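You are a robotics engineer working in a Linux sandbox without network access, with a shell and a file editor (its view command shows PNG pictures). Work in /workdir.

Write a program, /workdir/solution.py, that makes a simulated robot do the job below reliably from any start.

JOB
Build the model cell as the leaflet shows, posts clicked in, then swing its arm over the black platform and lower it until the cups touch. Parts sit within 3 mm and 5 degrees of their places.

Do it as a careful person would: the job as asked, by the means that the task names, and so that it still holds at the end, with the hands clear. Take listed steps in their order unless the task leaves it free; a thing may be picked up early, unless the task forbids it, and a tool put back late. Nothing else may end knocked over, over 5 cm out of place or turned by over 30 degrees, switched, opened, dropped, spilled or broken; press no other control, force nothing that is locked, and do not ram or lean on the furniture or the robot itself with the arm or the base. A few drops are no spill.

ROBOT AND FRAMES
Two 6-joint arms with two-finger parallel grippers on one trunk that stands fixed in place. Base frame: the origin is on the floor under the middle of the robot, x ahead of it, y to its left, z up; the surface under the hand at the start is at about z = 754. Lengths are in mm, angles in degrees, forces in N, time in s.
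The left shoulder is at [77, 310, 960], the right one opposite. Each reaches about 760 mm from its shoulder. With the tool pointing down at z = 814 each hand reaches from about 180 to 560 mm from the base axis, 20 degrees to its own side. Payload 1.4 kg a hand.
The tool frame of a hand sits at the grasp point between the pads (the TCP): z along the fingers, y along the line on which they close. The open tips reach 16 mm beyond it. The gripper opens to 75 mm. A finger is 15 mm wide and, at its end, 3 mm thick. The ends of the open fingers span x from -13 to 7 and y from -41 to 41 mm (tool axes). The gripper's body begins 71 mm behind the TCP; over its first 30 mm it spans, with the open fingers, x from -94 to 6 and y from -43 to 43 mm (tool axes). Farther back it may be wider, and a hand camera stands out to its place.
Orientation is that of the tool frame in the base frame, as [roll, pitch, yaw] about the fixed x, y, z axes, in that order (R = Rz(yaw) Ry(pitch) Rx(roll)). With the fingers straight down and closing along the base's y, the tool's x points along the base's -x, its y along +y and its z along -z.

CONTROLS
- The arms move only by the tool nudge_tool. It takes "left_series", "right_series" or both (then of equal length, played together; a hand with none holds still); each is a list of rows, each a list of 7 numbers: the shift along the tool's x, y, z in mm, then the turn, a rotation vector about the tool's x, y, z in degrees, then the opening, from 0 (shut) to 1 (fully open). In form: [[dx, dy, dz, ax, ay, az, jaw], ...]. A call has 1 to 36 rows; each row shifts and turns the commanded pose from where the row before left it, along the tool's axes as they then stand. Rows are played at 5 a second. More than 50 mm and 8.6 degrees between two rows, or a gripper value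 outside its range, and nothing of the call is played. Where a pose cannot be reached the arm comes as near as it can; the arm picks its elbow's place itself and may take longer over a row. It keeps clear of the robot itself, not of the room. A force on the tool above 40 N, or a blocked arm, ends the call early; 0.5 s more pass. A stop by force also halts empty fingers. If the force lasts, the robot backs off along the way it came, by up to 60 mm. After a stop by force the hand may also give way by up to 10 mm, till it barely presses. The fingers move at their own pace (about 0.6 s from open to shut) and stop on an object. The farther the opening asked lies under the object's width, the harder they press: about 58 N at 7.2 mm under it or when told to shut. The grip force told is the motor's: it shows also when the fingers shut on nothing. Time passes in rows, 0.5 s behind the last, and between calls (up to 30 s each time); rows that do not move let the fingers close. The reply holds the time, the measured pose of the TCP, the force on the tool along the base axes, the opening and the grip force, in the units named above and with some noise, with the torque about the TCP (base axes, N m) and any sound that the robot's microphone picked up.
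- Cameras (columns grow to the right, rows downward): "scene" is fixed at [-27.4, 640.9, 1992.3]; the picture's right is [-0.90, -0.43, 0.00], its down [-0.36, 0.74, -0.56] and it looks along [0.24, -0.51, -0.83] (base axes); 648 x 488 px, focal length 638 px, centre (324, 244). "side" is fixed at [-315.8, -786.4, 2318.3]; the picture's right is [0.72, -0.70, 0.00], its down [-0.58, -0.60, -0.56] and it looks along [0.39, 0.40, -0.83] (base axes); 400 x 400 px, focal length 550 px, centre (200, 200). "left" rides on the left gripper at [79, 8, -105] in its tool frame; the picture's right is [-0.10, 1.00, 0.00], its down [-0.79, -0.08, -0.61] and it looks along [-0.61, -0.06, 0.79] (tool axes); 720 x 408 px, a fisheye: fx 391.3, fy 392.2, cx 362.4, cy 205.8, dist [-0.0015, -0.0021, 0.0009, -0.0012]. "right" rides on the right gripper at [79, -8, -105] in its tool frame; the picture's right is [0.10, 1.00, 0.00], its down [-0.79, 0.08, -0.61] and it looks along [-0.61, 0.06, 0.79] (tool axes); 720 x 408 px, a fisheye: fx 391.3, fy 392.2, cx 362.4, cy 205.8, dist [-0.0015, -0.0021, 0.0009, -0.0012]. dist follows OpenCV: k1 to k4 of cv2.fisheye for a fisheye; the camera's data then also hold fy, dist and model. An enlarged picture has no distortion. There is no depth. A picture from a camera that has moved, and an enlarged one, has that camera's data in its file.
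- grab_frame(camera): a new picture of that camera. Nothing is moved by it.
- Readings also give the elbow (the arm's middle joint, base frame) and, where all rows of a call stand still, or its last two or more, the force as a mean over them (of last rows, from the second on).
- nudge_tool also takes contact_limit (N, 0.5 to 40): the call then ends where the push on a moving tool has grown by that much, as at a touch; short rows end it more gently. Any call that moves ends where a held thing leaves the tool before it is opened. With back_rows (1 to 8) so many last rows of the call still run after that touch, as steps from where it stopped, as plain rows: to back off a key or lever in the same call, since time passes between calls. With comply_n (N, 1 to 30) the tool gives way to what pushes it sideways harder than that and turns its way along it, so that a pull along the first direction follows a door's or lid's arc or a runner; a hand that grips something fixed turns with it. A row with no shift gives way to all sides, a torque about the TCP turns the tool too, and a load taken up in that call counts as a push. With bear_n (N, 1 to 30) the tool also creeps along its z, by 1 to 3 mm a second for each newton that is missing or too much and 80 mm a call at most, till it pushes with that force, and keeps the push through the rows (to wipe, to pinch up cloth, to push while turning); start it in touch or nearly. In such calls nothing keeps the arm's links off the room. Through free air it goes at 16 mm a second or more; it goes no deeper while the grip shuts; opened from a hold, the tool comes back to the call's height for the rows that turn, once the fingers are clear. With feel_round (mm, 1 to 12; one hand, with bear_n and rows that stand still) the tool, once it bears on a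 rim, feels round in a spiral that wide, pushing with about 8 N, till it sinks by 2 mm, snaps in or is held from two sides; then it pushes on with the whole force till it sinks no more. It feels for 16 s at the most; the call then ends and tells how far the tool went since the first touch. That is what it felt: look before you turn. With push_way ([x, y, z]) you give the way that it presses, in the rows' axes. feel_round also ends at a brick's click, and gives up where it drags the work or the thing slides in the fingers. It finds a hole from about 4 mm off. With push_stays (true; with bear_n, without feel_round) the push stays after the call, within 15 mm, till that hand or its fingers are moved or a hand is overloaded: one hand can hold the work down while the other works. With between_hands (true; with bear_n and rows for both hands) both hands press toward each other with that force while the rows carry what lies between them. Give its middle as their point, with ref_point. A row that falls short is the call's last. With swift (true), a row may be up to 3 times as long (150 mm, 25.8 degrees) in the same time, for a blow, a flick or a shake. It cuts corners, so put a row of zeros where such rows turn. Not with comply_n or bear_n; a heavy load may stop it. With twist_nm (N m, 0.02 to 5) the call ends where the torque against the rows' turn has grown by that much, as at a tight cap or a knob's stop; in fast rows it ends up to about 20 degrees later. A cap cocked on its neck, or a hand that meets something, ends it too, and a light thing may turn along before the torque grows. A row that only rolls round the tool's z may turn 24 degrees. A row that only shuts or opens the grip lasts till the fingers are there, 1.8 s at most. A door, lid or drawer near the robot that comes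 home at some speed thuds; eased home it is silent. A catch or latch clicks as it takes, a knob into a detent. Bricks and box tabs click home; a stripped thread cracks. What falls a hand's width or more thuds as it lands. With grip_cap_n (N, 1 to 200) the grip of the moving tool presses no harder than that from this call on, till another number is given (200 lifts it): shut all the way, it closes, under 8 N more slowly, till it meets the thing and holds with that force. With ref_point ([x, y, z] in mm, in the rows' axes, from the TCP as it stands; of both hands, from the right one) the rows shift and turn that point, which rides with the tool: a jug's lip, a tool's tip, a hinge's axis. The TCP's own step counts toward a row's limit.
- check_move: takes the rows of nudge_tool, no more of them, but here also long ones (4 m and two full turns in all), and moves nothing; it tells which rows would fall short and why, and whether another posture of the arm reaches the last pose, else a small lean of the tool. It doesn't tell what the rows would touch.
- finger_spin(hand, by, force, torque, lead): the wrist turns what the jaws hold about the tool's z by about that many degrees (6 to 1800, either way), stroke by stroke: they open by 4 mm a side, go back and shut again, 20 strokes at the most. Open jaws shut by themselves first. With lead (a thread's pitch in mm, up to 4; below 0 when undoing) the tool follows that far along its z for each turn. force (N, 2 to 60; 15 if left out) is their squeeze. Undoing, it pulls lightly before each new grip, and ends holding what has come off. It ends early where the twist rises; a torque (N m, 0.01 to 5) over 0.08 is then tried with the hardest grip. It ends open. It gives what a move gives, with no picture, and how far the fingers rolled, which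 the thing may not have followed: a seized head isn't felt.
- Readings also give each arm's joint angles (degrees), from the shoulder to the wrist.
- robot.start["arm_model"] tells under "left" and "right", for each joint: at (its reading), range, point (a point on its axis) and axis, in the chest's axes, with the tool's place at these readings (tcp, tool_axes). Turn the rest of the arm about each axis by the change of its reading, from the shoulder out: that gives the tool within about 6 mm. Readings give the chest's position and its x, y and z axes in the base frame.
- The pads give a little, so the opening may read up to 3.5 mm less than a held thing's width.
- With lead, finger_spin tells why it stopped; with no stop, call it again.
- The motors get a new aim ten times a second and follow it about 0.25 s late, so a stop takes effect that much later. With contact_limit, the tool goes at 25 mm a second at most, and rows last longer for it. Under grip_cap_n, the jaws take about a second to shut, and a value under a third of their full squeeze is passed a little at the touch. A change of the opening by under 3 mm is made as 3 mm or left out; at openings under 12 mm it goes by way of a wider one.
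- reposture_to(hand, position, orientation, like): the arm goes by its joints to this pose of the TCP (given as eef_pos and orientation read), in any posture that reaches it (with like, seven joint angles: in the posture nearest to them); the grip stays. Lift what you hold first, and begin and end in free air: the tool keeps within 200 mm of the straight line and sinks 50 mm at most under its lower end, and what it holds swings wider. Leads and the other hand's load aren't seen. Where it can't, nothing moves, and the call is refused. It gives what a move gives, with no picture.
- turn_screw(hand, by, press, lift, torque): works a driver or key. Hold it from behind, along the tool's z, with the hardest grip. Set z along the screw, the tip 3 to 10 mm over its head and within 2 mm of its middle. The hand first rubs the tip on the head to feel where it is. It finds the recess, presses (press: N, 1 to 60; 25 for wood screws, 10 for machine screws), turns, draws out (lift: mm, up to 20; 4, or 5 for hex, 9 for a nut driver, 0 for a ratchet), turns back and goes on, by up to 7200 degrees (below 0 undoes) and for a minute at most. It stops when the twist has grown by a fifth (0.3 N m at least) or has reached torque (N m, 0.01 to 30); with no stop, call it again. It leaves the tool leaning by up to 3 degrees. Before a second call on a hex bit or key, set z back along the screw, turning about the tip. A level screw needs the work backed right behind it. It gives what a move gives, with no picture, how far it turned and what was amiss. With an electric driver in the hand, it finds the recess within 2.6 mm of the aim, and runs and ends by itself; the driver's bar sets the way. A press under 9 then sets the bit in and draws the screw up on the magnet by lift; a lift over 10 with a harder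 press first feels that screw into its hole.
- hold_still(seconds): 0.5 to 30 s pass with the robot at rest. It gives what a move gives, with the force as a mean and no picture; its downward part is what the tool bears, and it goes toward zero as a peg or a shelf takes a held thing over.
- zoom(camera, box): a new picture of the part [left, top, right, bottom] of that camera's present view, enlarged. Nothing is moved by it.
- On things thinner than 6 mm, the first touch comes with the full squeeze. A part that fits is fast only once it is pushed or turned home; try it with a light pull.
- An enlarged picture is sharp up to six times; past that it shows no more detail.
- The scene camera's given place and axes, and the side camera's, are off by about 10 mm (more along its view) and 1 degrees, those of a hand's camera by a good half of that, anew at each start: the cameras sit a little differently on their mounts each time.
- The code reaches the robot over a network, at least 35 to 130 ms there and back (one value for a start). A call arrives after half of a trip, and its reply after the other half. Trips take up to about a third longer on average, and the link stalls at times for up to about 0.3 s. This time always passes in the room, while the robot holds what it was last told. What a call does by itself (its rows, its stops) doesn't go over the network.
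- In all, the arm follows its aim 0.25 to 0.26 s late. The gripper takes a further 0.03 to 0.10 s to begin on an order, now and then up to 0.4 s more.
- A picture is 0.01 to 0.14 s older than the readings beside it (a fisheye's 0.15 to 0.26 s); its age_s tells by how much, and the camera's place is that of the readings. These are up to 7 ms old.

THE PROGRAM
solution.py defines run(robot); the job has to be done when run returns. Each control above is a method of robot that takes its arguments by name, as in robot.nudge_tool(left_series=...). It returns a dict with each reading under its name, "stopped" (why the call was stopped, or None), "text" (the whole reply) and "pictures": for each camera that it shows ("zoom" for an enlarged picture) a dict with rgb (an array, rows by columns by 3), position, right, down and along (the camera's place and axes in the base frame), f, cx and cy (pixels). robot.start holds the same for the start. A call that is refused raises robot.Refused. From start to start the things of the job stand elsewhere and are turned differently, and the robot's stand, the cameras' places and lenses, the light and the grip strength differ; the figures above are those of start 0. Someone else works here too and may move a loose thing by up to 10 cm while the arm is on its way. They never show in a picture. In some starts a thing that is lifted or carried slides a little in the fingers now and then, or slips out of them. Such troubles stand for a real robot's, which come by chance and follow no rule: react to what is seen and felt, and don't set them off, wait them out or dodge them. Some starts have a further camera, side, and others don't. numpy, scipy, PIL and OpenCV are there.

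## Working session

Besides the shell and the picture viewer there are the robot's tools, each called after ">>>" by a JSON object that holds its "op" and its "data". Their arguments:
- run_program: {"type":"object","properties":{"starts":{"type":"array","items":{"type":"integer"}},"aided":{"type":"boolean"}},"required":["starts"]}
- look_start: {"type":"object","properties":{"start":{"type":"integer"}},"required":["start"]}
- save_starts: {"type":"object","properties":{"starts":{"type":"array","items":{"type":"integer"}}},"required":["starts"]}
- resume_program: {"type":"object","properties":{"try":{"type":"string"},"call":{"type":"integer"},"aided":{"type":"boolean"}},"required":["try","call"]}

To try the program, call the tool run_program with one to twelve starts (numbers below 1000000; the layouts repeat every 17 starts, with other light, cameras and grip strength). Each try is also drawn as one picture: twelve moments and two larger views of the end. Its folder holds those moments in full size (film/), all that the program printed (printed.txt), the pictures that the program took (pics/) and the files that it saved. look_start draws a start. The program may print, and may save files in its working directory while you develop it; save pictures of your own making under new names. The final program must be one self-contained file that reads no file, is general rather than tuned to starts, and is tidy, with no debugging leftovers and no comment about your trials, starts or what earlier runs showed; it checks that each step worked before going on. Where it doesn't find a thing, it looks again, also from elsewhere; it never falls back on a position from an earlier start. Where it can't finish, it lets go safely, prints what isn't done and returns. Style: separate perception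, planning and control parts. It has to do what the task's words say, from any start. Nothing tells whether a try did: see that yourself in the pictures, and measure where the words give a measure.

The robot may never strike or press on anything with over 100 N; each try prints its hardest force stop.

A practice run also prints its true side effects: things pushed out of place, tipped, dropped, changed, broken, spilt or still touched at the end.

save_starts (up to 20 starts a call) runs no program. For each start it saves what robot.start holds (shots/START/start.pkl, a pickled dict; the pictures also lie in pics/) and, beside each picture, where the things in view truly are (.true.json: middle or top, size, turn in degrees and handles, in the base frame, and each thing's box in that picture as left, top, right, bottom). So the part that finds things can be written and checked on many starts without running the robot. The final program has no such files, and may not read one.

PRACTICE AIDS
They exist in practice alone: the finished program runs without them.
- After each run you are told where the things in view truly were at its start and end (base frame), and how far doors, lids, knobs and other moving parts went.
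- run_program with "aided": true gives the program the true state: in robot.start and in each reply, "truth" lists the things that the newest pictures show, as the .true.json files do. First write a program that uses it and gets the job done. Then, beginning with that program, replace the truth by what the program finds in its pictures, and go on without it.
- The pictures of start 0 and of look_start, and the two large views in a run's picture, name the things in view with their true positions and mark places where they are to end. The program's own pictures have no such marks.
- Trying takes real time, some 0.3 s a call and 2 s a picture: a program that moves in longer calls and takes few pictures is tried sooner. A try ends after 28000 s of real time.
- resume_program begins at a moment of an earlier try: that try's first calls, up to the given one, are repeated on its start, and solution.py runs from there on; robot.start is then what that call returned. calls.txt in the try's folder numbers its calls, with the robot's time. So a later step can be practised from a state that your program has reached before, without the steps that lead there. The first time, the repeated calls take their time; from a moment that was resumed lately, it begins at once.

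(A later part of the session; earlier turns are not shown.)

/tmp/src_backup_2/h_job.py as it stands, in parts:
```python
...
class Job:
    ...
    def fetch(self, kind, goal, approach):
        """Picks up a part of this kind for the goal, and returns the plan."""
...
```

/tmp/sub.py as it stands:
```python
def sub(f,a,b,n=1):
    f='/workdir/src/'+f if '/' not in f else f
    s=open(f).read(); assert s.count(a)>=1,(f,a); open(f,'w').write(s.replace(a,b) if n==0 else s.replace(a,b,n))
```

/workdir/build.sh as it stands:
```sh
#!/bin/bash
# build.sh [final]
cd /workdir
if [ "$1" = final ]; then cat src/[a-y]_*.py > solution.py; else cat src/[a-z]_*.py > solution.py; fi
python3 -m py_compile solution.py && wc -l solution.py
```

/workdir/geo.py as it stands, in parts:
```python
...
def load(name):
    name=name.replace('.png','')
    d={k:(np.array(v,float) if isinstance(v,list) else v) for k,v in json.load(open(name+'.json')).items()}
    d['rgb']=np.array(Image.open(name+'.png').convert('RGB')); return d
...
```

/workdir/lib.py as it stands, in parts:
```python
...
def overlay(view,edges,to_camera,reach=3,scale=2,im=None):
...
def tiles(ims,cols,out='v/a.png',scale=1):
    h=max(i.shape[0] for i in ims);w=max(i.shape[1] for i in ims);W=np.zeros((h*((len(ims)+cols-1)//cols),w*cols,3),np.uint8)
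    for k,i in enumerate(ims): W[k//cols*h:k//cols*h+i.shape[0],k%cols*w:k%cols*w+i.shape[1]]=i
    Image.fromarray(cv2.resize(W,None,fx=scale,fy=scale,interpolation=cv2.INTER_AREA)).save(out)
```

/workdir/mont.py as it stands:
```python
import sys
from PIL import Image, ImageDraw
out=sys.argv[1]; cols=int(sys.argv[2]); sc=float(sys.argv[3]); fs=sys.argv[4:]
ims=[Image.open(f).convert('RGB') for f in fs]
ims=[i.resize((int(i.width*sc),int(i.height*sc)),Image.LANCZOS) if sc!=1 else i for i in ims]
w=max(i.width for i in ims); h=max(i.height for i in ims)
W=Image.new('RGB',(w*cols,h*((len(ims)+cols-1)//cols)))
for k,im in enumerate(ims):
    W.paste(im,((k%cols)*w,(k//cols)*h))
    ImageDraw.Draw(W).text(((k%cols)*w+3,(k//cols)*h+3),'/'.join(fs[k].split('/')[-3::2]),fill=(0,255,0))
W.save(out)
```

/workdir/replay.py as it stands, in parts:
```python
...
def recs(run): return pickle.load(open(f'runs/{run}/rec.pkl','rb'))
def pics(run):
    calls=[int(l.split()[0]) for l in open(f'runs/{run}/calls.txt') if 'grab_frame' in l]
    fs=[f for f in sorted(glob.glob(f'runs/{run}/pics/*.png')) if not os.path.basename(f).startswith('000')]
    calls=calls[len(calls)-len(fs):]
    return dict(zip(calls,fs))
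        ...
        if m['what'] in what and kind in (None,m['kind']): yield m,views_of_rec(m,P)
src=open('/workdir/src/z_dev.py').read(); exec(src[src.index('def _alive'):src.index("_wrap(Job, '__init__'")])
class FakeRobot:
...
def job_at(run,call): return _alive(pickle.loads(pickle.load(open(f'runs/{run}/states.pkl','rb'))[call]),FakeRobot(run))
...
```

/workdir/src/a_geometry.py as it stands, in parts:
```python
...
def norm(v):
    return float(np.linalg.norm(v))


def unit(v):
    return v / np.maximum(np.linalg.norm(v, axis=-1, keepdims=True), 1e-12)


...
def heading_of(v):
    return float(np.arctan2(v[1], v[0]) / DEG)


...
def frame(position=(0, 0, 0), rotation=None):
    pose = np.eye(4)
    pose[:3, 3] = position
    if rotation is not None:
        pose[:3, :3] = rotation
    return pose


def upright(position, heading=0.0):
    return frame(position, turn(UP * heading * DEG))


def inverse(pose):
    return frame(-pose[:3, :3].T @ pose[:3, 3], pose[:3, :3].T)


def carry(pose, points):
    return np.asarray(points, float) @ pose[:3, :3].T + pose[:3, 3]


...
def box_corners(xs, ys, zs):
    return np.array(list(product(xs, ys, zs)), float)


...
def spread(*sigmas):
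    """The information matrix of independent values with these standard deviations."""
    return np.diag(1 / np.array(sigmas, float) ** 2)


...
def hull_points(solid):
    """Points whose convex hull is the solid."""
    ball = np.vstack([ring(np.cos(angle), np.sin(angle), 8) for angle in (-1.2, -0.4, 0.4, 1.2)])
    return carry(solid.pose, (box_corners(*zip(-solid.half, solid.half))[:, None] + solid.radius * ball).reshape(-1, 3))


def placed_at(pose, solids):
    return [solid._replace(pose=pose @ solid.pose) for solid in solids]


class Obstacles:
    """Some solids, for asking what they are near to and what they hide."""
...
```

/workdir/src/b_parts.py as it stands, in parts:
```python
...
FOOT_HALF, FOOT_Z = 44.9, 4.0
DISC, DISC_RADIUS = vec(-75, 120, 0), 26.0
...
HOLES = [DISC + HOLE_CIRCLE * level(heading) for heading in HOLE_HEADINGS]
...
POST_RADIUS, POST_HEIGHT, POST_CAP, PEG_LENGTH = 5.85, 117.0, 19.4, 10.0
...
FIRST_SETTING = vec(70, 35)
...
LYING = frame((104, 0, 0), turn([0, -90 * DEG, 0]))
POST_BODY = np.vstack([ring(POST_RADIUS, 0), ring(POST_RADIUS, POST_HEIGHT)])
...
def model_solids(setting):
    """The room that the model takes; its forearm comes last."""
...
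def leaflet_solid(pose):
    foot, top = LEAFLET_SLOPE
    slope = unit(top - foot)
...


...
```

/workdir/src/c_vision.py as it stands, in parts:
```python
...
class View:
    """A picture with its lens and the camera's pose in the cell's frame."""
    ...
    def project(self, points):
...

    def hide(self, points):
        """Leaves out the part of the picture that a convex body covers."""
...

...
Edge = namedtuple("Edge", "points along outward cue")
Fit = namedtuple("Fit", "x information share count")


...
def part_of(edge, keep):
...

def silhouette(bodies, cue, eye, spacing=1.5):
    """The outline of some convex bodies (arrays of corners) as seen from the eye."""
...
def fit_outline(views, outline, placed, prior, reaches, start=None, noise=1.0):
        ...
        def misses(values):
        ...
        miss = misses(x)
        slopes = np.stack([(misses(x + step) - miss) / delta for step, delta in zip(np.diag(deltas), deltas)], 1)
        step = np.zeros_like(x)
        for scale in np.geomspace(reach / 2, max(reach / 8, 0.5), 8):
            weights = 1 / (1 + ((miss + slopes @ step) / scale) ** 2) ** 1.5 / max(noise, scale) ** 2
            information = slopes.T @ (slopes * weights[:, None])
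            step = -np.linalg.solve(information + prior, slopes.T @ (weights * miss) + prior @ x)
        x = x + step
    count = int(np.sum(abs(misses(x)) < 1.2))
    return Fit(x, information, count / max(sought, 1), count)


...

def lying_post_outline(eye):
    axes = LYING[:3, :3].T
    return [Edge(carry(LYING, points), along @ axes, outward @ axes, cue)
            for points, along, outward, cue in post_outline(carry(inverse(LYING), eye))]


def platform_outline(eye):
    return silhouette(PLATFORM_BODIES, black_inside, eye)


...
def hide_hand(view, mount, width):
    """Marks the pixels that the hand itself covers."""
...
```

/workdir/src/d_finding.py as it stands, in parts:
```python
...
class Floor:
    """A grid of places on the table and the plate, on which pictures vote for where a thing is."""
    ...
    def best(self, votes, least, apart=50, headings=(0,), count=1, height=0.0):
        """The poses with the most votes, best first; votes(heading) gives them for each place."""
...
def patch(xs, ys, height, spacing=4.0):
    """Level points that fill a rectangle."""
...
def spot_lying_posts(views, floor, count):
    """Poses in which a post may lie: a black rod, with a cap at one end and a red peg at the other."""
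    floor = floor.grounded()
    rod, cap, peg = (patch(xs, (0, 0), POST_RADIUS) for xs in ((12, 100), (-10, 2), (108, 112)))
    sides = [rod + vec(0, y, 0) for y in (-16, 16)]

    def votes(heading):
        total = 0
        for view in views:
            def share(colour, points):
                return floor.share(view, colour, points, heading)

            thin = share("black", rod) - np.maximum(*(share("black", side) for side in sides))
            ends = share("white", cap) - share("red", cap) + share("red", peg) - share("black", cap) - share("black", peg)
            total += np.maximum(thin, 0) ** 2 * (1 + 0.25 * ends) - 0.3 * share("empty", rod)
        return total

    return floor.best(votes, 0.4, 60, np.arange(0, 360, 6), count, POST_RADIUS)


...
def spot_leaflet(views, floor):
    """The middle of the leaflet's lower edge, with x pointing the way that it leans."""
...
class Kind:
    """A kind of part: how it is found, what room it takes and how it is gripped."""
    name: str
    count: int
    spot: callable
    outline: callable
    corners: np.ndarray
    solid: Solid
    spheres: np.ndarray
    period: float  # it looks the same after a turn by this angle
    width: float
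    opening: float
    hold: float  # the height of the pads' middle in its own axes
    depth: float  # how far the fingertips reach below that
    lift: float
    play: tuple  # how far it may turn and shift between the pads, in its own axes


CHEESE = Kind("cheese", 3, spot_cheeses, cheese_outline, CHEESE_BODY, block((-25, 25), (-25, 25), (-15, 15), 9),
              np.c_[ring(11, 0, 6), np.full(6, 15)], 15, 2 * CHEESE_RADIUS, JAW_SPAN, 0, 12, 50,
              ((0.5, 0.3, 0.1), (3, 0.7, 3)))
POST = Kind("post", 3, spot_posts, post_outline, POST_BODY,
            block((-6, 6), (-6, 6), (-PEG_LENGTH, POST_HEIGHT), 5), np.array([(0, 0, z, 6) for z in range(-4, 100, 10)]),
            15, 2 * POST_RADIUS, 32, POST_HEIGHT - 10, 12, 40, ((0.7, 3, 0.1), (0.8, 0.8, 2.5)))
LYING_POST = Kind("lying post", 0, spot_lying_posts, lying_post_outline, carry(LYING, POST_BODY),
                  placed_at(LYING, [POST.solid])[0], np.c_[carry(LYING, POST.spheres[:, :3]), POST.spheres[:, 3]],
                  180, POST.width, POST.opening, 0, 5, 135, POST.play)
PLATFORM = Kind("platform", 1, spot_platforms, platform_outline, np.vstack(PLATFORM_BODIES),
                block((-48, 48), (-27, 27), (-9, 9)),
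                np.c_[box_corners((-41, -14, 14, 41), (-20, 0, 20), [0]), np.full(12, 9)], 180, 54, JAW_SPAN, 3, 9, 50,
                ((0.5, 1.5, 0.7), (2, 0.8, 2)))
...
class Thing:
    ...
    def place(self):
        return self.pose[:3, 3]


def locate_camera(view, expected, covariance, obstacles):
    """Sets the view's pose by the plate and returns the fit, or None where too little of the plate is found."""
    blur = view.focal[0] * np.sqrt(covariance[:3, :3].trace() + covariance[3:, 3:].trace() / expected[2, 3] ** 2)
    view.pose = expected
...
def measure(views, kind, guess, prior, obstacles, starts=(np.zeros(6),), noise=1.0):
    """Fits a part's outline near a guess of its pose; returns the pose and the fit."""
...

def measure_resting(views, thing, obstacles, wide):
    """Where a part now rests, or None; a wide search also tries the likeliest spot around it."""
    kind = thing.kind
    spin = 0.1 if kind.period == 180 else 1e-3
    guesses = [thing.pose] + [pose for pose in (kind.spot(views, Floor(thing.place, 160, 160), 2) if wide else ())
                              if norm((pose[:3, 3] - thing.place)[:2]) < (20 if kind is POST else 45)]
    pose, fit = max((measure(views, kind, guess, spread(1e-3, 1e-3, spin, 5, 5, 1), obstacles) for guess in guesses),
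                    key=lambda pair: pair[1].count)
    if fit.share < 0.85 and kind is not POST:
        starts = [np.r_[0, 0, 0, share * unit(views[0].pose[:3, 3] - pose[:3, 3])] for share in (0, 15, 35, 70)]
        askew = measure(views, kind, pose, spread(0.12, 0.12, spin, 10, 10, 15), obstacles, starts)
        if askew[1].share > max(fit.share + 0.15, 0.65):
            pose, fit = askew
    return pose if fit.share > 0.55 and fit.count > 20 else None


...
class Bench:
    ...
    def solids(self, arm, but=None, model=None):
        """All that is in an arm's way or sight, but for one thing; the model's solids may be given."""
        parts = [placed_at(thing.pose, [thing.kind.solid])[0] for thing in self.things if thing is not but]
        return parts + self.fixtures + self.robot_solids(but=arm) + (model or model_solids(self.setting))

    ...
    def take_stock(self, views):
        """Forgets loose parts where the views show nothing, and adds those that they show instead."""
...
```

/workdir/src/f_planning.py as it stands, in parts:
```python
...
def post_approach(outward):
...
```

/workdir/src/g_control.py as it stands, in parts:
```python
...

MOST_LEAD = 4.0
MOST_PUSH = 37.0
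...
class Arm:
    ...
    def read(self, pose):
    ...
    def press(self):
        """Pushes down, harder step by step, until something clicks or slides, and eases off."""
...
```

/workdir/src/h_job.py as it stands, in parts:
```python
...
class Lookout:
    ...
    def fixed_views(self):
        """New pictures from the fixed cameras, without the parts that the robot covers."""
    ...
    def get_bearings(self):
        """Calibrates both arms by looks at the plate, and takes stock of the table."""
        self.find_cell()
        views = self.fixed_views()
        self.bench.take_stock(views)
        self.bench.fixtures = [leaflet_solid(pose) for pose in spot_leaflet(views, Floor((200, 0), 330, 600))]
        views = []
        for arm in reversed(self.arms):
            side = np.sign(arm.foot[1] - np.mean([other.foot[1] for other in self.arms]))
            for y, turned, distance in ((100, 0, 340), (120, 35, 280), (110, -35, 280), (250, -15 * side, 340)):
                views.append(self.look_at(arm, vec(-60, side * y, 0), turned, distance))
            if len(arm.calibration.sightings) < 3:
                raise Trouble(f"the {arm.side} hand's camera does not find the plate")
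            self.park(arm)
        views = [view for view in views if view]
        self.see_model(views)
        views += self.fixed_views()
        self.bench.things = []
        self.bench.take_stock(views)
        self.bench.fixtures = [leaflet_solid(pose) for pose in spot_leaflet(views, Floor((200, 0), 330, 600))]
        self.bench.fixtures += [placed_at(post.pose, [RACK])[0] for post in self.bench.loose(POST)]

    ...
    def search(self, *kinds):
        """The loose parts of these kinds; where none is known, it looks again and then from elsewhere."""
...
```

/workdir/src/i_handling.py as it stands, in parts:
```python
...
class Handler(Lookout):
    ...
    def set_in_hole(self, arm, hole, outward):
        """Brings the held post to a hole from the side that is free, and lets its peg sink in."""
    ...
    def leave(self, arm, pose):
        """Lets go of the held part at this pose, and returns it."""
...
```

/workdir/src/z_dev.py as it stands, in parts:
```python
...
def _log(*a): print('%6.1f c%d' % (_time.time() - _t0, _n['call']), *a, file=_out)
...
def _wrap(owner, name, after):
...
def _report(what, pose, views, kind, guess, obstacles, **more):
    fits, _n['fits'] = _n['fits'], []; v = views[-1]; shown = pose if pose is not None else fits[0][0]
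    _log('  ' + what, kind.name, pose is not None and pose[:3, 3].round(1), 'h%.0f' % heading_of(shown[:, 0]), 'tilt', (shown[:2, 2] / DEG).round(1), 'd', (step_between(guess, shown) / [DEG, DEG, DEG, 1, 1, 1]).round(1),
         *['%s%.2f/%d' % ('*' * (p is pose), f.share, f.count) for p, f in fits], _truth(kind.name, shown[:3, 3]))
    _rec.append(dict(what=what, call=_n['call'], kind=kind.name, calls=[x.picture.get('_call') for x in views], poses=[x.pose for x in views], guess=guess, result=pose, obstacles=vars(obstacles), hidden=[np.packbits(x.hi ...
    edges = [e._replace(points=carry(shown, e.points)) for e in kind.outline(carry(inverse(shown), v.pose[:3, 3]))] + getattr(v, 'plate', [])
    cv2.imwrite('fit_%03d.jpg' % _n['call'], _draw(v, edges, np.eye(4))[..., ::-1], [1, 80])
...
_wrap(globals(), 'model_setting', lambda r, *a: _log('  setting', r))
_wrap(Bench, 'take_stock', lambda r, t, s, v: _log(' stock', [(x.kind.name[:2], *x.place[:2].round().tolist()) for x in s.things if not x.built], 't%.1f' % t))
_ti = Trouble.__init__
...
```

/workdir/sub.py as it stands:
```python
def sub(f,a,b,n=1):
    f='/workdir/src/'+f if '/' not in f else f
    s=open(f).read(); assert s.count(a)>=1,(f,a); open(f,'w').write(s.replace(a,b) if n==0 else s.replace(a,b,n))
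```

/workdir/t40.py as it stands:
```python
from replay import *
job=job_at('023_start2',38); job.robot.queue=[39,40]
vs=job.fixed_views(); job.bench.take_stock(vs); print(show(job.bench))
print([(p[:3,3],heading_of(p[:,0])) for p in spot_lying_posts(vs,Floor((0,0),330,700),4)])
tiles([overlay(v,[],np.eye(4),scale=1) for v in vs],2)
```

```bash
cd /workdir && python3 - <<'E'
from sub import sub
sub('c_vision.py','''Fit = namedtuple("Fit", "x information share count")
''','''

class Fit(namedtuple("Fit", "x information count sought")):
    """Fitted values, with how many of the outline's points were found where they should be."""

    @property
    def share(self):
        return self.count / max(self.sought, 1)
''')
sub('c_vision.py','''    count = int(np.sum(abs(misses(x)) < 1.2))
    return Fit(x, information, count / max(sought, 1), count)''','''    return Fit(x, information, int(np.sum(abs(misses(x)) < 1.2)), sought)''')
s=open('src/d_finding.py').read()
i=s.index("        for view in views:\n            view.hide(box_corners((-FOOT_HALF")
open('src/d_finding.py','w').write(s[:i]+'''        obstacles = Obstacles(self.fixtures + model_solids(self.setting))
        for view in views:
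            view.hide(box_corners((-FOOT_HALF, FOOT_HALF), (-FOOT_HALF, FOOT_HALF), (0, FOOT_Z)))
        for thing in self.things:
            cover(views, thing)
        for kinds in ([CHEESE], [POST, LYING_POST], [PLATFORM]):
            known = self.things + [arm.load for arm in self.arms if arm.load]
            wanted = kinds[0].count - sum(part.kind in kinds for part in known)
            spotted = [Thing(kind, pose) for kind in kinds if wanted > 0 for pose in kind.spot(views, floor, wanted + 3)]
            for _ in range(wanted):
                credits = [credit(views, thing, obstacles) * all(
                    other.kind is not thing.kind or norm(other.place - thing.place) > 25
                    for other in self.things + self.mistaken) for thing in spotted]
                if max(credits, default=0) > 0:
                    self.things.append(spotted[np.argmax(credits)])
                    cover(views, self.things[-1])


''')
sub('d_finding.py','''def measure_resting(''','''def credit(views, thing, obstacles):
    """The share of a spotted part's outline that the views show, or 0 if none of them shows it well."""
    fits = [measure([view], thing.kind, thing.pose, thing.kind.resting(), obstacles)[1] for view in views]
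    shown = any(fit.share > 0.65 and fit.count > 30 for fit in fits)
    return shown * sum(fit.count for fit in fits) / max(sum(fit.sought for fit in fits), 1)


def cover(views, thing):
    for view in views:
        view.hide(hull_points(thing.solid._replace(radius=thing.solid.radius + 2)))


def measure_resting(''')
sub('d_finding.py','''    spin = 0.1 if kind.period == 180 else 1e-3
''','')
sub('d_finding.py','spread(1e-3, 1e-3, spin, 5, 5, 1), obstacles) for guess in guesses),\n                    key','kind.resting(), obstacles) for guess in guesses), key')
sub('d_finding.py','spread(0.12, 0.12, spin, 10, 10, 15)','kind.resting(0.12, 10, 15)')
sub('d_finding.py','''in its own axes


CHEESE =''','''in its own axes

    def resting(self, tilt=1e-3, shift=5, rise=1):
        """The information on a guess of where it rests."""
        return spread(tilt, tilt, 0.1 if self.period == 180 else 1e-3, shift, shift, rise)


CHEESE =''')
sub('d_finding.py','''        return self.pose[:3, 3]
''','''        return self.pose[:3, 3]

    @property
    def solid(self):
        return placed_at(self.pose, [self.kind.solid])[0]
''')
sub('d_finding.py','[placed_at(thing.pose, [thing.kind.solid])[0] for thing in self.things if thing is not but]','[thing.solid for thing in self.things if thing is not but]')
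sub('h_job.py','''        self.bench.take_stock(views)
        self.bench.fixtures = [leaflet_solid(pose) for pose in spot_leaflet(views, Floor((200, 0), 330, 600))]
        views = []''','''        self.bench.fixtures = [leaflet_solid(pose) for pose in spot_leaflet(views, Floor((200, 0), 330, 600))]
        self.bench.take_stock(views)
        views = []''')
sub('h_job.py','''        self.bench.things = []
        self.bench.take_stock(views)
        self.bench.fixtures = [leaflet_solid(pose) for pose in spot_leaflet(views, Floor((200, 0), 330, 600))]
''','''        self.bench.things = []
        self.bench.fixtures = [leaflet_solid(pose) for pose in spot_leaflet(views, Floor((200, 0), 330, 600))]
        self.bench.take_stock(views)
''')
sub('z_dev.py',"fits, _n['fits'] = _n['fits'], [];","fits, _n['fits'] = _n['fits'][-3:], [];")
sub('z_dev.py',"_wrap(Bench, 'take_stock', lambda r, t, s, v: _log(","_wrap(Bench, 'take_stock', lambda r, t, s, v: _n.__setitem__('fits', []) or _log(")
E
sed -i 's/^tiles.*//; s/^print(\[(p.*//' t40.py; time python3 t40.py
cat > e8.py <<'E'

def experiment(job):
    job.bench.take_stock(job.fixed_views())
    job.bench.things = [t for t in job.bench.things]
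    arm = job.fetch(lambda: job.search(LYING_POST), frame(HOLES[1]), post_approach(unit(HOLES[1] - DISC)))
    job.set_in_hole(arm, HOLES[1], unit(HOLES[1] - DISC))
    arm.press()
    job.leave(arm, frame(HOLES[1]))
E
./exp.sh e8.py 023_start2 38
```

```text
[('cheese', 128.0, 272.0, 1.0, 0), ('cheese', -116.0, 340.0, 1.0, 0), ('cheese', -216.0, 384.0, 1.0, 0), ('post', 44.0, 344.0, 0.0, 0), ('post', 44.0, 296.0, 0.0, 0), ('platform', -144.0, -336.0, -5.0, 140), ('lying post', -33.0, 125.0, 6.0, -24)]
  2113  12039 121374 solution.py
real	0m4.231s
user	0m4.343s
sys	0m0.076s
```

```bash
cd /workdir && python3 - <<'E'
from sub import sub
s=open('src/c_vision.py').read()
i=s.index('def lying_post_outline'); j=s.index('def platform_outline')
open('src/c_vision.py','w').write(s[:i]+'''def lying_post_outline(eye):
    rim, = silhouette([carry(LYING, POST_BODY)], black_inside, eye)
    beyond_cap = carry(inverse(LYING), rim.points)[:, 2] - (POST_HEIGHT - POST_CAP)
    return [part_of(rim, beyond_cap < -3), part_of(rim, beyond_cap > 3)._replace(cue=white_inside)]


'''+s[j:])
E
cat > t42.py <<'E'
from replay import *
run='023_start2'; P=pics(run); ob=Obstacles(model_solids(FIRST_SETTING))
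job=job_at(run,38); job.robot.queue=[39,40]; vs=job.fixed_views()
for m in recs(run):
    if m['what']=='plate' and m['call'] in (52,54,56,58,109):
        v=View(load(P[m['call']])); v.pose=m['pose']; hide_hand(v,job.arms[0].calibration.mount,33); vs.append(v)
ims=[]
for v in vs:
    out=[]
    for p in spot_lying_posts([v],Floor((20,60),160,160),2):
        q,f=measure([v],LYING_POST,p,LYING_POST.resting(),ob); out.append((q[:3,3].round(1),round(heading_of(q[:,0])),f.count,f.sought))
        if len(out)==1: 
            c=v.project(carry(q,(50,0,0))).astype(int)*2; im=overlay(v,lying_post_outline(carry(inverse(q),v.pose[:3,3])),inverse(v.pose)@q); ims.append(im[max(c[1]-150,0):c[1]+150,max(c[0]-200,0):c[0]+200])
    print(out)
tiles(ims,3)
E
python3 t42.py; python3 t40.py
```

```text
[(array([62.9, 79.1,  6.1]), 153, 168, 172), (array([-34.9, 128.4,   5.9]), -27, 138, 172)]
[(array([64.7, 78.4,  5.9]), 153, 172, 172), (array([-34.1, 128.6,   6. ]), -27, 139, 172)]
[(array([-51.9, 195.2,  -8.4]), -172, 32, 134), (array([-137. ,  193.2,   -8.3]), 0, 56, 118)]
[(array([70. , 63.8, -6.6]), 153, 148, 172), (array([-34.7, 128.5,   6.4]), -27, 142, 172)]
[(array([86. , 63.5, -8.2]), 153, 151, 172), (array([-33.7, 127.5,   5.6]), -27, 137, 172)]
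[(array([79.7, 73.9, -7.9]), 153, 151, 172), (array([-33.9, 127.9,   5.8]), -27, 139, 172)]
[]
[('cheese', 128.0, 272.0, 1.0, 0), ('cheese', -116.0, 340.0, 1.0, 0), ('cheese', -216.0, 384.0, 1.0, 0), ('post', 44.0, 344.0, 0.0, 0), ('post', 44.0, 296.0, 0.0, 0), ('platform', -144.0, -336.0, -5.0, 140), ('lying post', 59.0, 77.0, 6.0, 150)]
```

View /workdir/v/a.png

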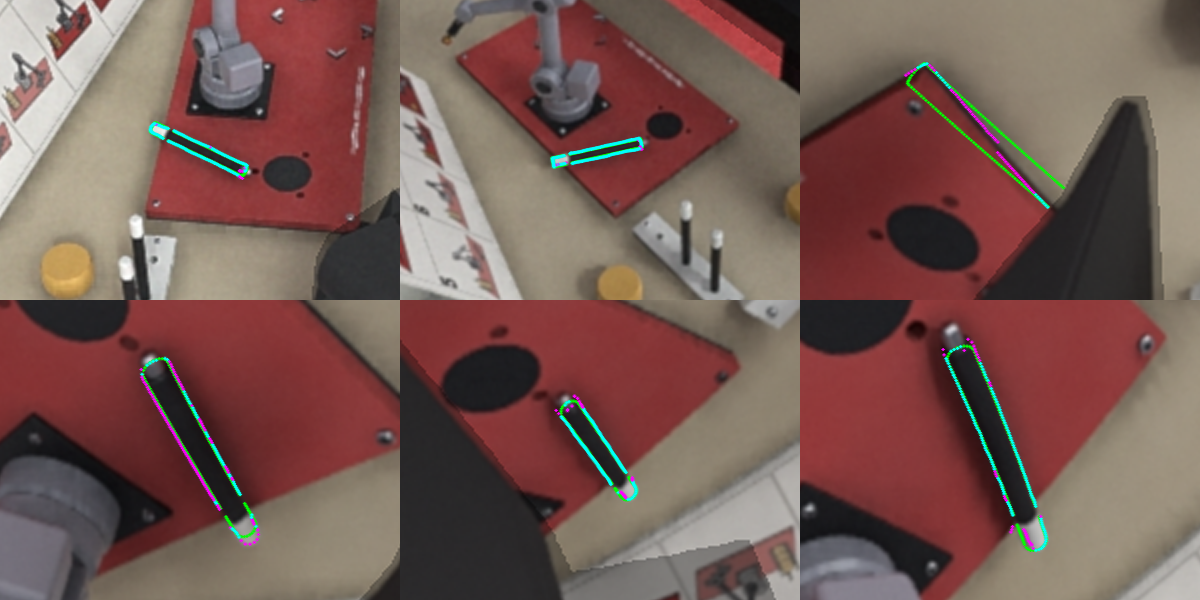

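```bash
cd /workdir && python3 - <<'E'
from sub import sub
sub('d_finding.py','''a black rod, with a cap at one end and a red peg at the other."""''','''a black rod with a white cap at one end."""''')
sub('d_finding.py','''    rod, cap, peg = (patch(xs, (0, 0), POST_RADIUS) for xs in ((12, 100), (-10, 2), (108, 112)))
''','''    rod, cap, beyond = (patch(xs, (0, 0), POST_RADIUS) for xs in ((-38, 50), (-60, -48), (58, 70)))
''')
sub('d_finding.py','''share("white", cap) - share("red", cap) + share("red", peg) - share("black", cap) - share("black", peg)''','''share("white", cap) - share("red", cap) - share("black", cap) - share("black", beyond)''')
sub('d_finding.py','''    return floor.best(votes, 0.4, 60, np.arange(0, 360, 6), count, POST_RADIUS)''','''    middles = floor.best(votes, 0.4, 40, np.arange(0, 360, 6), count, POST_RADIUS)
    return [middle @ upright((0, 0, 0), turned) @ frame((-50, 0, 0)) for middle in middles for turned in (0, 180)]''')
sub('d_finding.py','''                              if norm((pose[:3, 3] - thing.place)[:2]) < (20 if kind is POST else 45)]''','''                              if norm(carry(pose, middle)[:2] - carry(thing.pose, middle)[:2]) < (20 if kind is POST else 45)]''')
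sub('d_finding.py','''    kind = thing.kind
    guesses''','''    kind, middle = thing.kind, thing.kind.corners.mean(0)
    guesses''')
sub('d_finding.py','''Floor(thing.place, 160, 160), 2)''','''Floor(thing.place, 200, 200), 2)''')
E
python3 t42.py; python3 t40.py; ./exp.sh e8.py 023_start2 38
```

```text
[(array([63.4, 78.3,  5.7]), 153, 168, 172), (array([-22.4, 122.2,   6. ]), -27, 121, 172), (array([ 65.1, 192.2,  -8.4]), -174, 75, 172), (array([-34.8, 194.6,  -8.4]), -8, 75, 172)]
[(array([64.5, 78. ,  5.7]), 153, 172, 172), (array([-22.8, 122.4,   6. ]), -27, 123, 172)]
[(array([-166.4,  193.2,   -8.3]), 0, 63, 160), (array([-66. , 192.9,  -8.3]), 180, 59, 146), (array([  37. , -107.3,    5.8]), 120, 0, 0), (array([-13. , -20.7,   5.8]), -60, 0, 0)]
[(array([80. , 69.5,  5.8]), 153, 114, 172), (array([ -2.9, 112.6,   6.4]), -27, 84, 172), (array([ -6.8, 193.1,  -8.4]), 180, 60, 143), (array([-100.8,  193.6,   -8.3]), 0, 66, 140)]
[(array([81.8, 68.9,  5.1]), 153, 121, 172), (array([  2.8, 109.2,   5.8]), -27, 77, 172), (array([-34.4, 128. ,   5.9]), -27, 138, 172), (array([59. , 80.9,  6.2]), 153, 139, 172)]
[(array([79.8, 70.4,  5.6]), 153, 116, 172), (array([ -4.7, 113. ,   5.8]), -27, 83, 172), (array([ 84.5, -89.4,   5.8]), 144, 0, 0), (array([  3.5, -30.6,   5.8]), -36, 0, 0)]
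[]
[('cheese', 128.0, 272.0, 1.0, 0), ('cheese', -116.0, 340.0, 1.0, 0), ('cheese', -216.0, 384.0, 1.0, 0), ('post', 44.0, 344.0, 0.0, 0), ('post', 44.0, 296.0, 0.0, 0), ('platform', -144.0, -336.0, -5.0, 140), ('lying post', 63.0, 76.0, 6.0, 150)]
  2114  12056 121578 solution.py
```

>>> {"op": "resume_program", "data": {"try": "023_start2", "call": 38, "aided": true}}

```text
start 2: the program ran to its end; ended at 156 s after 27 calls; force stops 0; side effects: none; picture: runs/024_start2/film.png
truly, at the start (base frame, mm): model platform middle [299.0, -465.0, 749.0], turned -131.0 degrees; model cheese middle [571.0, 146.0, 755.0], turned -88.0 degrees; model cheese middle [326.0, 212.0, 755.0], turned 40.0 degrees; model cheese middle [236.0, 265.0, 755.0], turned -63.0 degrees; magazine post middle [490.0, 218.0, 808.0], turned -90.0 degrees; magazine post middle [490.0, 170.0, 808.0], turned -90.0 degrees; magazine post middle [490.0, 122.0, 808.0], turned -90.0 degrees; model arm middle [458.0, -146.0, 907.0], turned to 35.0 degrees (shut -6.0, open 40.0); model arm turret middle [446.0, -115.0, 803.0], turned to 70.0 degrees (shut -25.0, open 85.0); model cell leaflet middle [709.0, -128.0, 873.0], turned -103.0 degrees
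truly, at the end (base frame, mm): model platform middle [299.0, -465.0, 749.0], turned -131.0 degrees; model cheese middle [571.0, 146.0, 755.0], turned -88.0 degrees; model cheese middle [326.0, 212.0, 755.0], turned 40.0 degrees; model cheese middle [236.0, 265.0, 755.0], turned -63.0 degrees; magazine post middle [490.0, 218.0, 808.0], turned -90.0 degrees; magazine post middle [490.0, 170.0, 808.0], turned -90.0 degrees; magazine post middle [254.0, 17.0, 754.0], turned -74.0 degrees; model arm turret middle [446.0, -115.0, 803.0], turned to 70.0 degrees (shut -25.0, open 85.0); model arm middle [458.0, -146.0, 907.0], turned to 35.0 degrees (shut -6.0, open 40.0); model cell leaflet middle [709.0, -128.0, 873.0], turned -103.0 degrees
truly, parts that move: model arm turns from -6 (shut) to 40 (open) degrees: 35 at the start, 35 to 35 on the way, 35 at the end; model arm turret turns from -25 (shut) to 85 (open) degrees: 70 at the start, 70 to 70 on the way, 70 at the end
```

```bash
cd /workdir && cut -c1-230 runs/024_start2/out.txt; ls runs/024_start2
```

```text
  70.8 c40  stock [('ch', 128.0, 272.0), ('ch', -116.0, 340.0), ('ch', -216.0, 384.0), ('po', 44.0, 344.0), ('po', 44.0, 296.0), ('pl', -144.0, -336.0), ('ly', 63.0, 76.0)] t3.1
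  72.3 c40  plan lying post [63. 76.  6.] (234, 'right', 20, -30) t1.5
  81.1 c40   route 4 clear 82..14 q [ 34.  51.  60.  57. 108.  64.] t8.8
  96.4 c41    play r 35  p[41.2 87.3 97.2] h-30 l20 err [-4.6  1.7  1.2] r0.4 F [-1.  0.  0.] w 31.8
  97.6 c42   plate sh 1.00 n 73 rot [-0.23  0.48 -0.07] tcp [-0.4 -1.9 -3.7]
  98.1 c42   resting lying post [63.7 78.6  5.6] h153 tilt [-0.  0.] d [-0.  -0.   3.   1.1  2.6 -0.3] *0.88/76 0.56/61 0.56/60 TRUE [ 20. 101.   6.] -117.0
  98.1 c42  stock [('ch', 128.0, 272.0), ('ch', -116.0, 340.0), ('ch', -216.0, 384.0), ('po', 44.0, 344.0), ('po', 44.0, 296.0), ('pl', -144.0, -336.0), ('ly', 64.0, 79.0)] t0.0
  99.7 c43    play r 4  p[47.8 88.2 59.9] h-27 l20 err [-4.6  3.9  1.8] r0.3 F [0. 0. 1.] w 31.8
 100.5 c44   plate sh 1.00 n 71 rot [0.02 0.04 0.17] tcp [-0.9  1.7 -0.3]
 100.5 c44   resting lying post [64.7 78.3  4.8] h153 tilt [-0.  0.] d [-0.  -0.   0.   1.  -0.3 -0.7] *0.88/92 TRUE [ 20. 101.   6.] -117.0
 102.0 c45    play r 6  p[54.8 84.5 19.8] h-27 l20 err [-5.   3.8  3.8] r0.4 F [-1.  0.  0.] w 31.8
 103.1 c46    play r 3  p[57.9 81.9 17.2] h-27 l20 err [-4.7  3.3  3.1] r0.3 F [-1. -0.  0.] w 31.8
 104.1 c47    play r 1  p[58.4 82.3 16.6] h-27 l20 err [-4.3  3.6  2.4] r0.3 F [-2. -1. -1.] w 31.8
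 105.1 c48    play r 2  p[58.9 82.7 16.8] h-27 l20 err [-3.8  4.4  2.3] r0.4 F [-1. -1. -0.] w 31.8
 106.2 c49    play r 2  p[59.3 82.3 16.6] h-27 l20 err [-3.   4.4  2.1] r0.4 F [1. 0. 2.] w 31.8
 108.5 c50    play r 0 {'grip_cap_n': 1.5} p[58.  82.1 16.5] h-27 l20 err [-4.3  4.2  1.9] r0.3 F [1. 1. 0.] w 11.5
 115.1 c51    play r 14  p[ 55.   84.5 155.2] h-27 l20 err [-3.   2.4  3.8] r0.4 F [-2. -1. -1.] w 11.5
 116.8 c52    play r 0 {'grip_cap_n': 200} p[ 55.3  82.8 154.2] h-27 l20 err [-2.6  0.7  2.7] r0.1 F [4. 3. 1.] w 10.7
 117.8 c53   plate sh 0.96 n 47 rot [-0.11  0.2  -0.04] tcp [-1.4 -0.8 -0.1]
 118.0 c53   held post [57.5 85.3 37.7] h-27 tilt [ 1.8 -3.4] d [ 3.2  1.6 -0.  -3.1  6.1 -0.6] *0.39/47 0.45/53 TRUE [ 17. 101.  88.] -117.0
 118.4 c53   route 3 clear 27..20 q [53. 24. 93. 37. 96.  8.] t0.2
 124.8 c54    play r 15  p[-109.2  157.6  144.7] h45 l22 err [-3.7  0.5 -1.6] r0.7 F [-0. -1. -1.] w 10.7
 125.8 c55   plate sh 0.95 n 76 rot [-0.25 -0.14 -0.02] tcp [-0.2 -2.1 -0.1]
 126.1 c55   held post [-111.7  154.6   28.1] h45 tilt [4.6 3.7] d [-3.2  4.1 -0.  -7.7 -6.3 -0.8] *0.49/51 0.51/61 TRUE [-137.  127.   77.] -49.0
 129.7 c56    play r 4  p[-105.5  149.2  132.1] h45 l27 err [-5.8  2.4 -1.4] r0.7 F [1. 2. 0.] w 10.7
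 132.1 c57    play r 3  p[-102.5  148.1  133. ] h45 l27 err [-6.3  2.7 -1.4] r0.6 F [-1. -1. -1.] w 10.7
 133.1 c58   plate sh 0.92 n 61 rot [ 0.07 -0.12  0.17] tcp [-1.3  0.4  0.4]
 133.3 c58   held post [-106.6  146.1   34.2] h45 tilt [6.4 5.9] d [-5.7  5.9  0.  -9.  -8.9 17.1] 0.47/43 *0.57/60 TRUE [-131.  121.   62.] -57.0
 140.1 c59    play r 13  p[-101.4  140.5  101. ] h45 l34 err [-5.2  0.6 -1.4] r0.6 F [-1. -0. -0.] w 10.7
 141.0 c60   plate sh 0.96 n 90 rot [ 0.08 -0.05  0.16] tcp [-0.9 -0.5 -0.1]
 141.3 c60   held post [-98.9 143.1   2.8] h45 tilt [2.7 2.8] d [-0.9  1.  -0.  -1.8 -1.7  1. ] *0.52/43 0.56/55 TRUE [-127.  115.   26.] -66.0
 145.7 c61    play r 7  p[-125.4  117.7   74.5] h45 l25 err [-2.1  2.6  2.1] r0.2 F [-1. -0.  0.] w 10.7
 149.4 c62    play r 5  p[-105.1  143.4   76. ] h45 l34 err [-4.1  1.9  1.6] r0.3 F [ 0. -0.  1.] w 10.7
 150.7 c63    play r 0  p[-104.7  143.5   76. ] h45 l34 err [-3.7  2.   1.6] r0.3 F [0. 0. 1.] w 18.9
 151.6 c64    play r 0  p[-105.6  142.8   75.3] h45 l34 err [-4.6  1.3  0.9] r0.1 F [-1. -1. -0.] w 31.8
 152.7 c65    play r 3  p[-108.8  143.4  111.9] h45 l33 err [-3.3  0.8 -3.6] r0.5 F [0. 0. 1.] w 31.8
 152.7 c65 end
calls.txt
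film
film.png
fit_042.jpg
fit_044.jpg
fit_053.jpg
fit_055.jpg
fit_058.jpg
fit_060.jpg
out.txt
pics
printed.txt
rec.pkl
solution.py
states.pkl
```

```bash
cd /workdir && python3 mont.py v/a.png 2 0.45 runs/024_start2/fit_044.jpg runs/024_start2/fit_053.jpg runs/024_start2/fit_055.jpg runs/024_start2/fit_060.jpg
```

```text
(no output)
```

View /workdir/v/a.png

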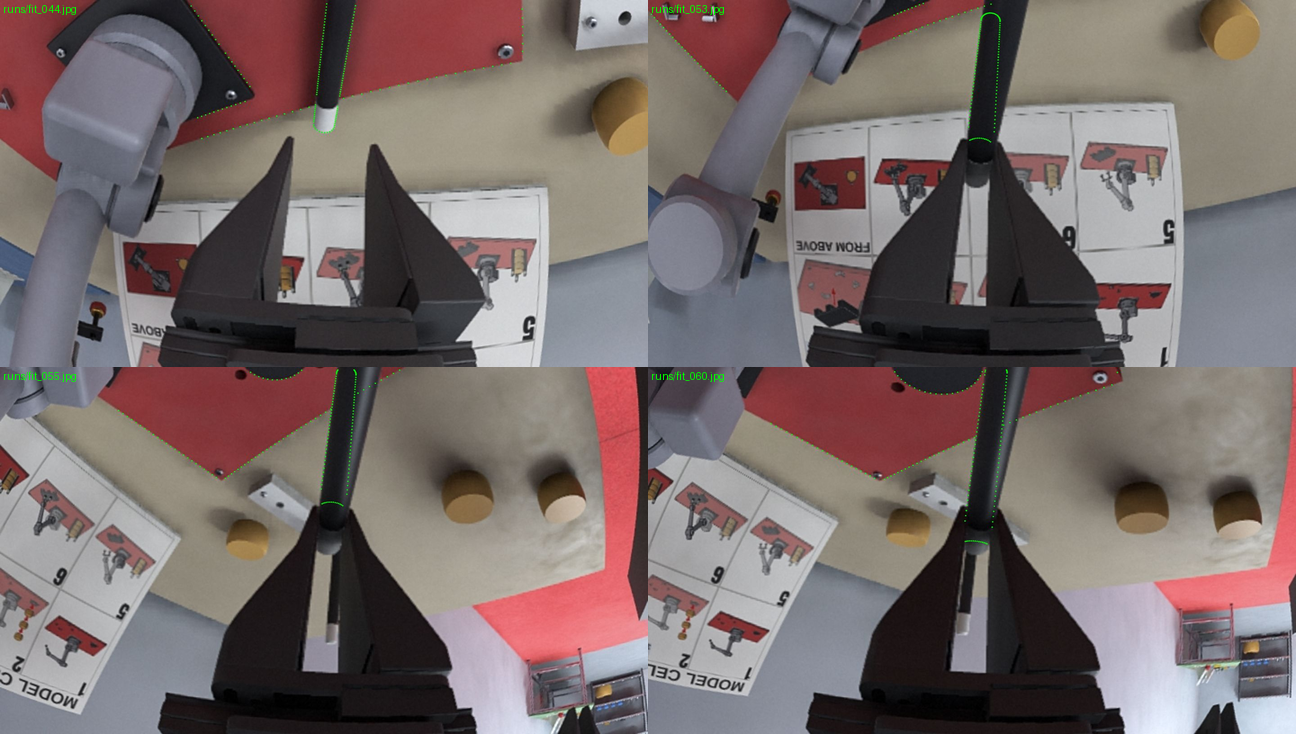

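```bash
cd /workdir; sed -i 's/^MOST_LEAD = 4.0/MOST_LEAD = 7.0/' src/g_control.py; ./build.sh
```

```text
2102 solution.py
```

>>> {"op": "run_program", "data": {"starts": [0,1,3,4], "aided": true}}

```text
start 0: the program ran to its end; ended at 5783 s after 2764 calls; force stops 0; side effects: none; picture: runs/025_start0/film.png
truly, at the start (base frame, mm): model platform middle [381.0, -465.0, 749.0], turned -178.0 degrees; model cheese middle [195.0, -236.0, 755.0], turned -136.0 degrees; model cheese middle [277.0, 269.0, 755.0], turned 27.0 degrees; model cheese middle [344.0, 83.0, 755.0], turned 153.0 degrees; magazine post middle [440.0, 168.0, 808.0], turned -90.0 degrees; magazine post middle [440.0, 120.0, 808.0], turned -90.0 degrees; magazine post middle [440.0, 72.0, 808.0], turned -90.0 degrees; model arm middle [408.0, -196.0, 907.0], turned to 35.0 degrees (shut -6.0, open 40.0); model arm turret middle [396.0, -165.0, 803.0], turned to 70.0 degrees (shut -25.0, open 85.0); model cell leaflet middle [707.0, -275.0, 873.0], turned -93.0 degrees
truly, at the end (base frame, mm): model platform middle [381.0, -465.0, 749.0], turned -178.0 degrees; model cheese middle [321.0, -55.0, 769.0], turned -118.0 degrees; model cheese middle [579.0, -59.0, 766.0], turned 5.0 degrees; model cheese middle [321.0, -55.0, 799.0], turned -4.0 degrees; magazine post middle [440.0, 168.0, 808.0], turned -90.0 degrees; magazine post middle [322.0, -141.0, 760.0], turned 122.0 degrees; magazine post middle [800.0, 148.0, 746.0], turned -171.0 degrees; model arm middle [408.0, -196.0, 907.0], turned to 35.0 degrees (shut -6.0, open 40.0); model arm turret middle [396.0, -165.0, 803.0], turned to 70.0 degrees (shut -25.0, open 85.0)
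truly, parts that move: model arm turns from -6 (shut) to 40 (open) degrees: 35 at the start, 35 to 35 on the way, 35 at the end; model arm turret turns from -25 (shut) to 85 (open) degrees: 70 at the start, 70 to 70 on the way, 70 at the end
c137 the cheese is not in the hand
c144 the cheese is not in the hand
c144 the cheese cannot be put down as it is held
c151 the cheese is not in the hand
c308 a part does not go into its place
c344 a part does not go into its place
c400 a post does not click in
c457 the cheese is not in the hand
c463 the cheese is not in the hand
c469 the cheese is not in the hand
c476 the cheese is not in the hand
c476 the cheese cannot be put down as it is held
c482 the cheese is not in the hand
c574 a part does not go into its place
c574 the cheese cannot be put down as it is held
c574 the cheese cannot be put down as it is held
c574 the cheese cannot be put down as it is held
c922 no part for the next step could be picked up
c1095 no part for the next step could be picked up
c1403 no part for the next step could be picked up
c1738 no part for the next step could be picked up
c2001 no part for the next step could be picked up
c2264 no part for the next step could be picked up
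c2527 no part for the next step could be picked up
c2762 no part for the next step could be picked up
Stopped: no part for the next step could be picked up
Not done: stack the cheeses, click the posts in, seat the platform, swing the arm, lower the arm

start 1: the program ran to its end; ended at 4869 s after 2625 calls; force stops 0; side effects: cell cheese on the floor; picture: runs/025_start1/film.png
truly, at the start (base frame, mm): model platform middle [378.0, -370.0, 749.0], turned -37.0 degrees; model cheese middle [349.0, 251.0, 755.0], turned -124.0 degrees; model cheese middle [564.0, 147.0, 755.0], turned 50.0 degrees; model cheese middle [575.0, 295.0, 755.0], turned -65.0 degrees; magazine post middle [490.0, 268.0, 808.0], turned -90.0 degrees; magazine post middle [490.0, 220.0, 808.0], turned -90.0 degrees; magazine post middle [490.0, 172.0, 808.0], turned -90.0 degrees; model arm middle [458.0, -96.0, 907.0], turned to 35.0 degrees (shut -6.0, open 40.0); model arm turret middle [446.0, -65.0, 803.0], turned to 70.0 degrees (shut -25.0, open 85.0); model cell leaflet middle [649.0, -191.0, 873.0], turned -84.0 degrees
truly, at the end (base frame, mm): model platform middle [378.0, -370.0, 749.0], turned -37.0 degrees; model cheese middle [371.0, 43.0, 769.0], turned -57.0 degrees; model cheese middle [320.0, 94.0, 779.0], turned 56.0 degrees; magazine post middle [479.0, 277.0, 808.0], turned -91.0 degrees; magazine post middle [490.0, 220.0, 808.0], turned -90.0 degrees; magazine post middle [478.0, 159.0, 807.0], turned -99.0 degrees; model arm middle [458.0, -96.0, 907.0], turned to 35.0 degrees (shut -6.0, open 40.0)
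truly, parts that move: model arm turns from -6 (shut) to 40 (open) degrees: 35 at the start, 35 to 35 on the way, 35 at the end; model arm turret turns from -25 (shut) to 85 (open) degrees: 70 at the start, 69.5 to 70 on the way, 69.5 at the end
c95 the left arm did not get through its move
c95 the cheese cannot be put down as it is held
c477 no part for the next step could be picked up
c563 the cheese is not in the hand
c796 no part for the next step could be picked up
c884 no part for the next step could be picked up
c972 no part for the next step could be picked up
c1123 no part for the next step could be picked up
c1274 no part for the next step could be picked up
c1489 no part for the next step could be picked up
c1702 no part for the next step could be picked up
c1935 no part for the next step could be picked up
c2261 no part for the next step could be picked up
c2623 no part for the next step could be picked up
Stopped: no part for the next step could be picked up
Not done: stack the cheeses, click the posts in, seat the platform, swing the arm, lower the arm

start 3: the program ran to its end; ended at 1419 s after 643 calls; force stops 0; side effects: cell cheese on the floor; picture: runs/025_start3/film.png
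truly, at the start (base frame, mm): model platform middle [274.0, -458.0, 749.0], turned -31.0 degrees; model cheese middle [416.0, 76.0, 755.0], turned -7.0 degrees; model cheese middle [538.0, 290.0, 755.0], turned 45.0 degrees; model cheese middle [376.0, 315.0, 755.0], turned -64.0 degrees; magazine post middle [490.0, 168.0, 808.0], turned -90.0 degrees; magazine post middle [490.0, 120.0, 808.0], turned -90.0 degrees; magazine post middle [490.0, 72.0, 808.0], turned -90.0 degrees; model arm middle [458.0, -196.0, 907.0], turned to 35.0 degrees (shut -6.0, open 40.0); model arm turret middle [446.0, -165.0, 803.0], turned to 70.0 degrees (shut -25.0, open 85.0); model cell leaflet middle [667.0, -174.0, 873.0], turned -98.0 degrees
truly, at the end (base frame, mm): model platform middle [274.0, -458.0, 749.0], turned -31.0 degrees; model cheese middle [369.0, -54.0, 769.0], turned -47.0 degrees; model cheese middle [577.0, 225.0, 755.0], turned 18.0 degrees; magazine post middle [490.0, 168.0, 808.0], turned -90.0 degrees; magazine post middle [490.0, 120.0, 808.0], turned -90.0 degrees; magazine post middle [490.0, 72.0, 808.0], turned -90.0 degrees; model arm middle [458.0, -196.0, 907.0], turned to 35.0 degrees (shut -6.0, open 40.0); model arm turret middle [446.0, -165.0, 803.0], turned to 70.0 degrees (shut -25.0, open 85.0)
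truly, parts that move: model arm turns from -6 (shut) to 40 (open) degrees: 35 at the start, 35 to 35 on the way, 35 at the end; model arm turret turns from -25 (shut) to 85 (open) degrees: 70 at the start, 70 to 70 on the way, 70 at the end
c37 the cheese is not in the hand
c147 no part for the next step could be picked up
c246 the cheese is not in the hand
c305 the cheese is not in the hand
c340 the cheese is not in the hand
c374 the cheese is not in the hand
c409 the cheese is not in the hand
c451 the cheese is not in the hand
c487 the cheese is not in the hand
c523 the cheese is not in the hand
c560 the cheese is not in the hand
c598 the cheese is not in the hand
c631 the cheese is not in the hand
Stopped: the cheese is not in the hand
Not done: stack the cheeses, click the posts in, seat the platform, swing the arm, lower the arm

start 4: the program ran to its end; ended at 3508 s after 2003 calls; force stops 0; side effects: none; picture: runs/025_start4/film.png
truly, at the start (base frame, mm): model platform middle [358.0, -491.0, 749.0], turned 65.0 degrees; model cheese middle [566.0, 206.0, 755.0], turned -169.0 degrees; model cheese middle [349.0, 243.0, 755.0], turned -12.0 degrees; model cheese middle [226.0, 109.0, 755.0], turned 41.0 degrees; magazine post middle [440.0, 168.0, 808.0], turned -90.0 degrees; magazine post middle [440.0, 120.0, 808.0], turned -90.0 degrees; magazine post middle [440.0, 72.0, 808.0], turned -90.0 degrees; model arm middle [408.0, -196.0, 907.0], turned to 35.0 degrees (shut -6.0, open 40.0); model arm turret middle [396.0, -165.0, 803.0], turned to 70.0 degrees (shut -25.0, open 85.0); model cell leaflet middle [582.0, -279.0, 873.0], turned -92.0 degrees
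truly, at the end (base frame, mm): 
truly, parts that move: model arm turns from -6 (shut) to 40 (open) degrees: 35 at the start, 35 to 35 on the way, 35 at the end; model arm turret turns from -25 (shut) to 85 (open) degrees: 70 at the start, 70 to 70 on the way, 70 at the end
c137 a part does not go into its place
c201 the cheese is not in the hand
c405 no part for the next step could be picked up
c558 no part for the next step could be picked up
c713 no part for the next step could be picked up
c868 no part for the next step could be picked up
c1021 no part for the next step could be picked up
c1174 no part for the next step could be picked up
c1381 no part for the next step could be picked up
c1536 no part for the next step could be picked up
c1691 no part for the next step could be picked up
c1846 no part for the next step could be picked up
c2001 no part for the next step could be picked up
Stopped: no part for the next step could be picked up
Not done: stack the cheeses, click the posts in, seat the platform, swing the arm, lower the arm
```

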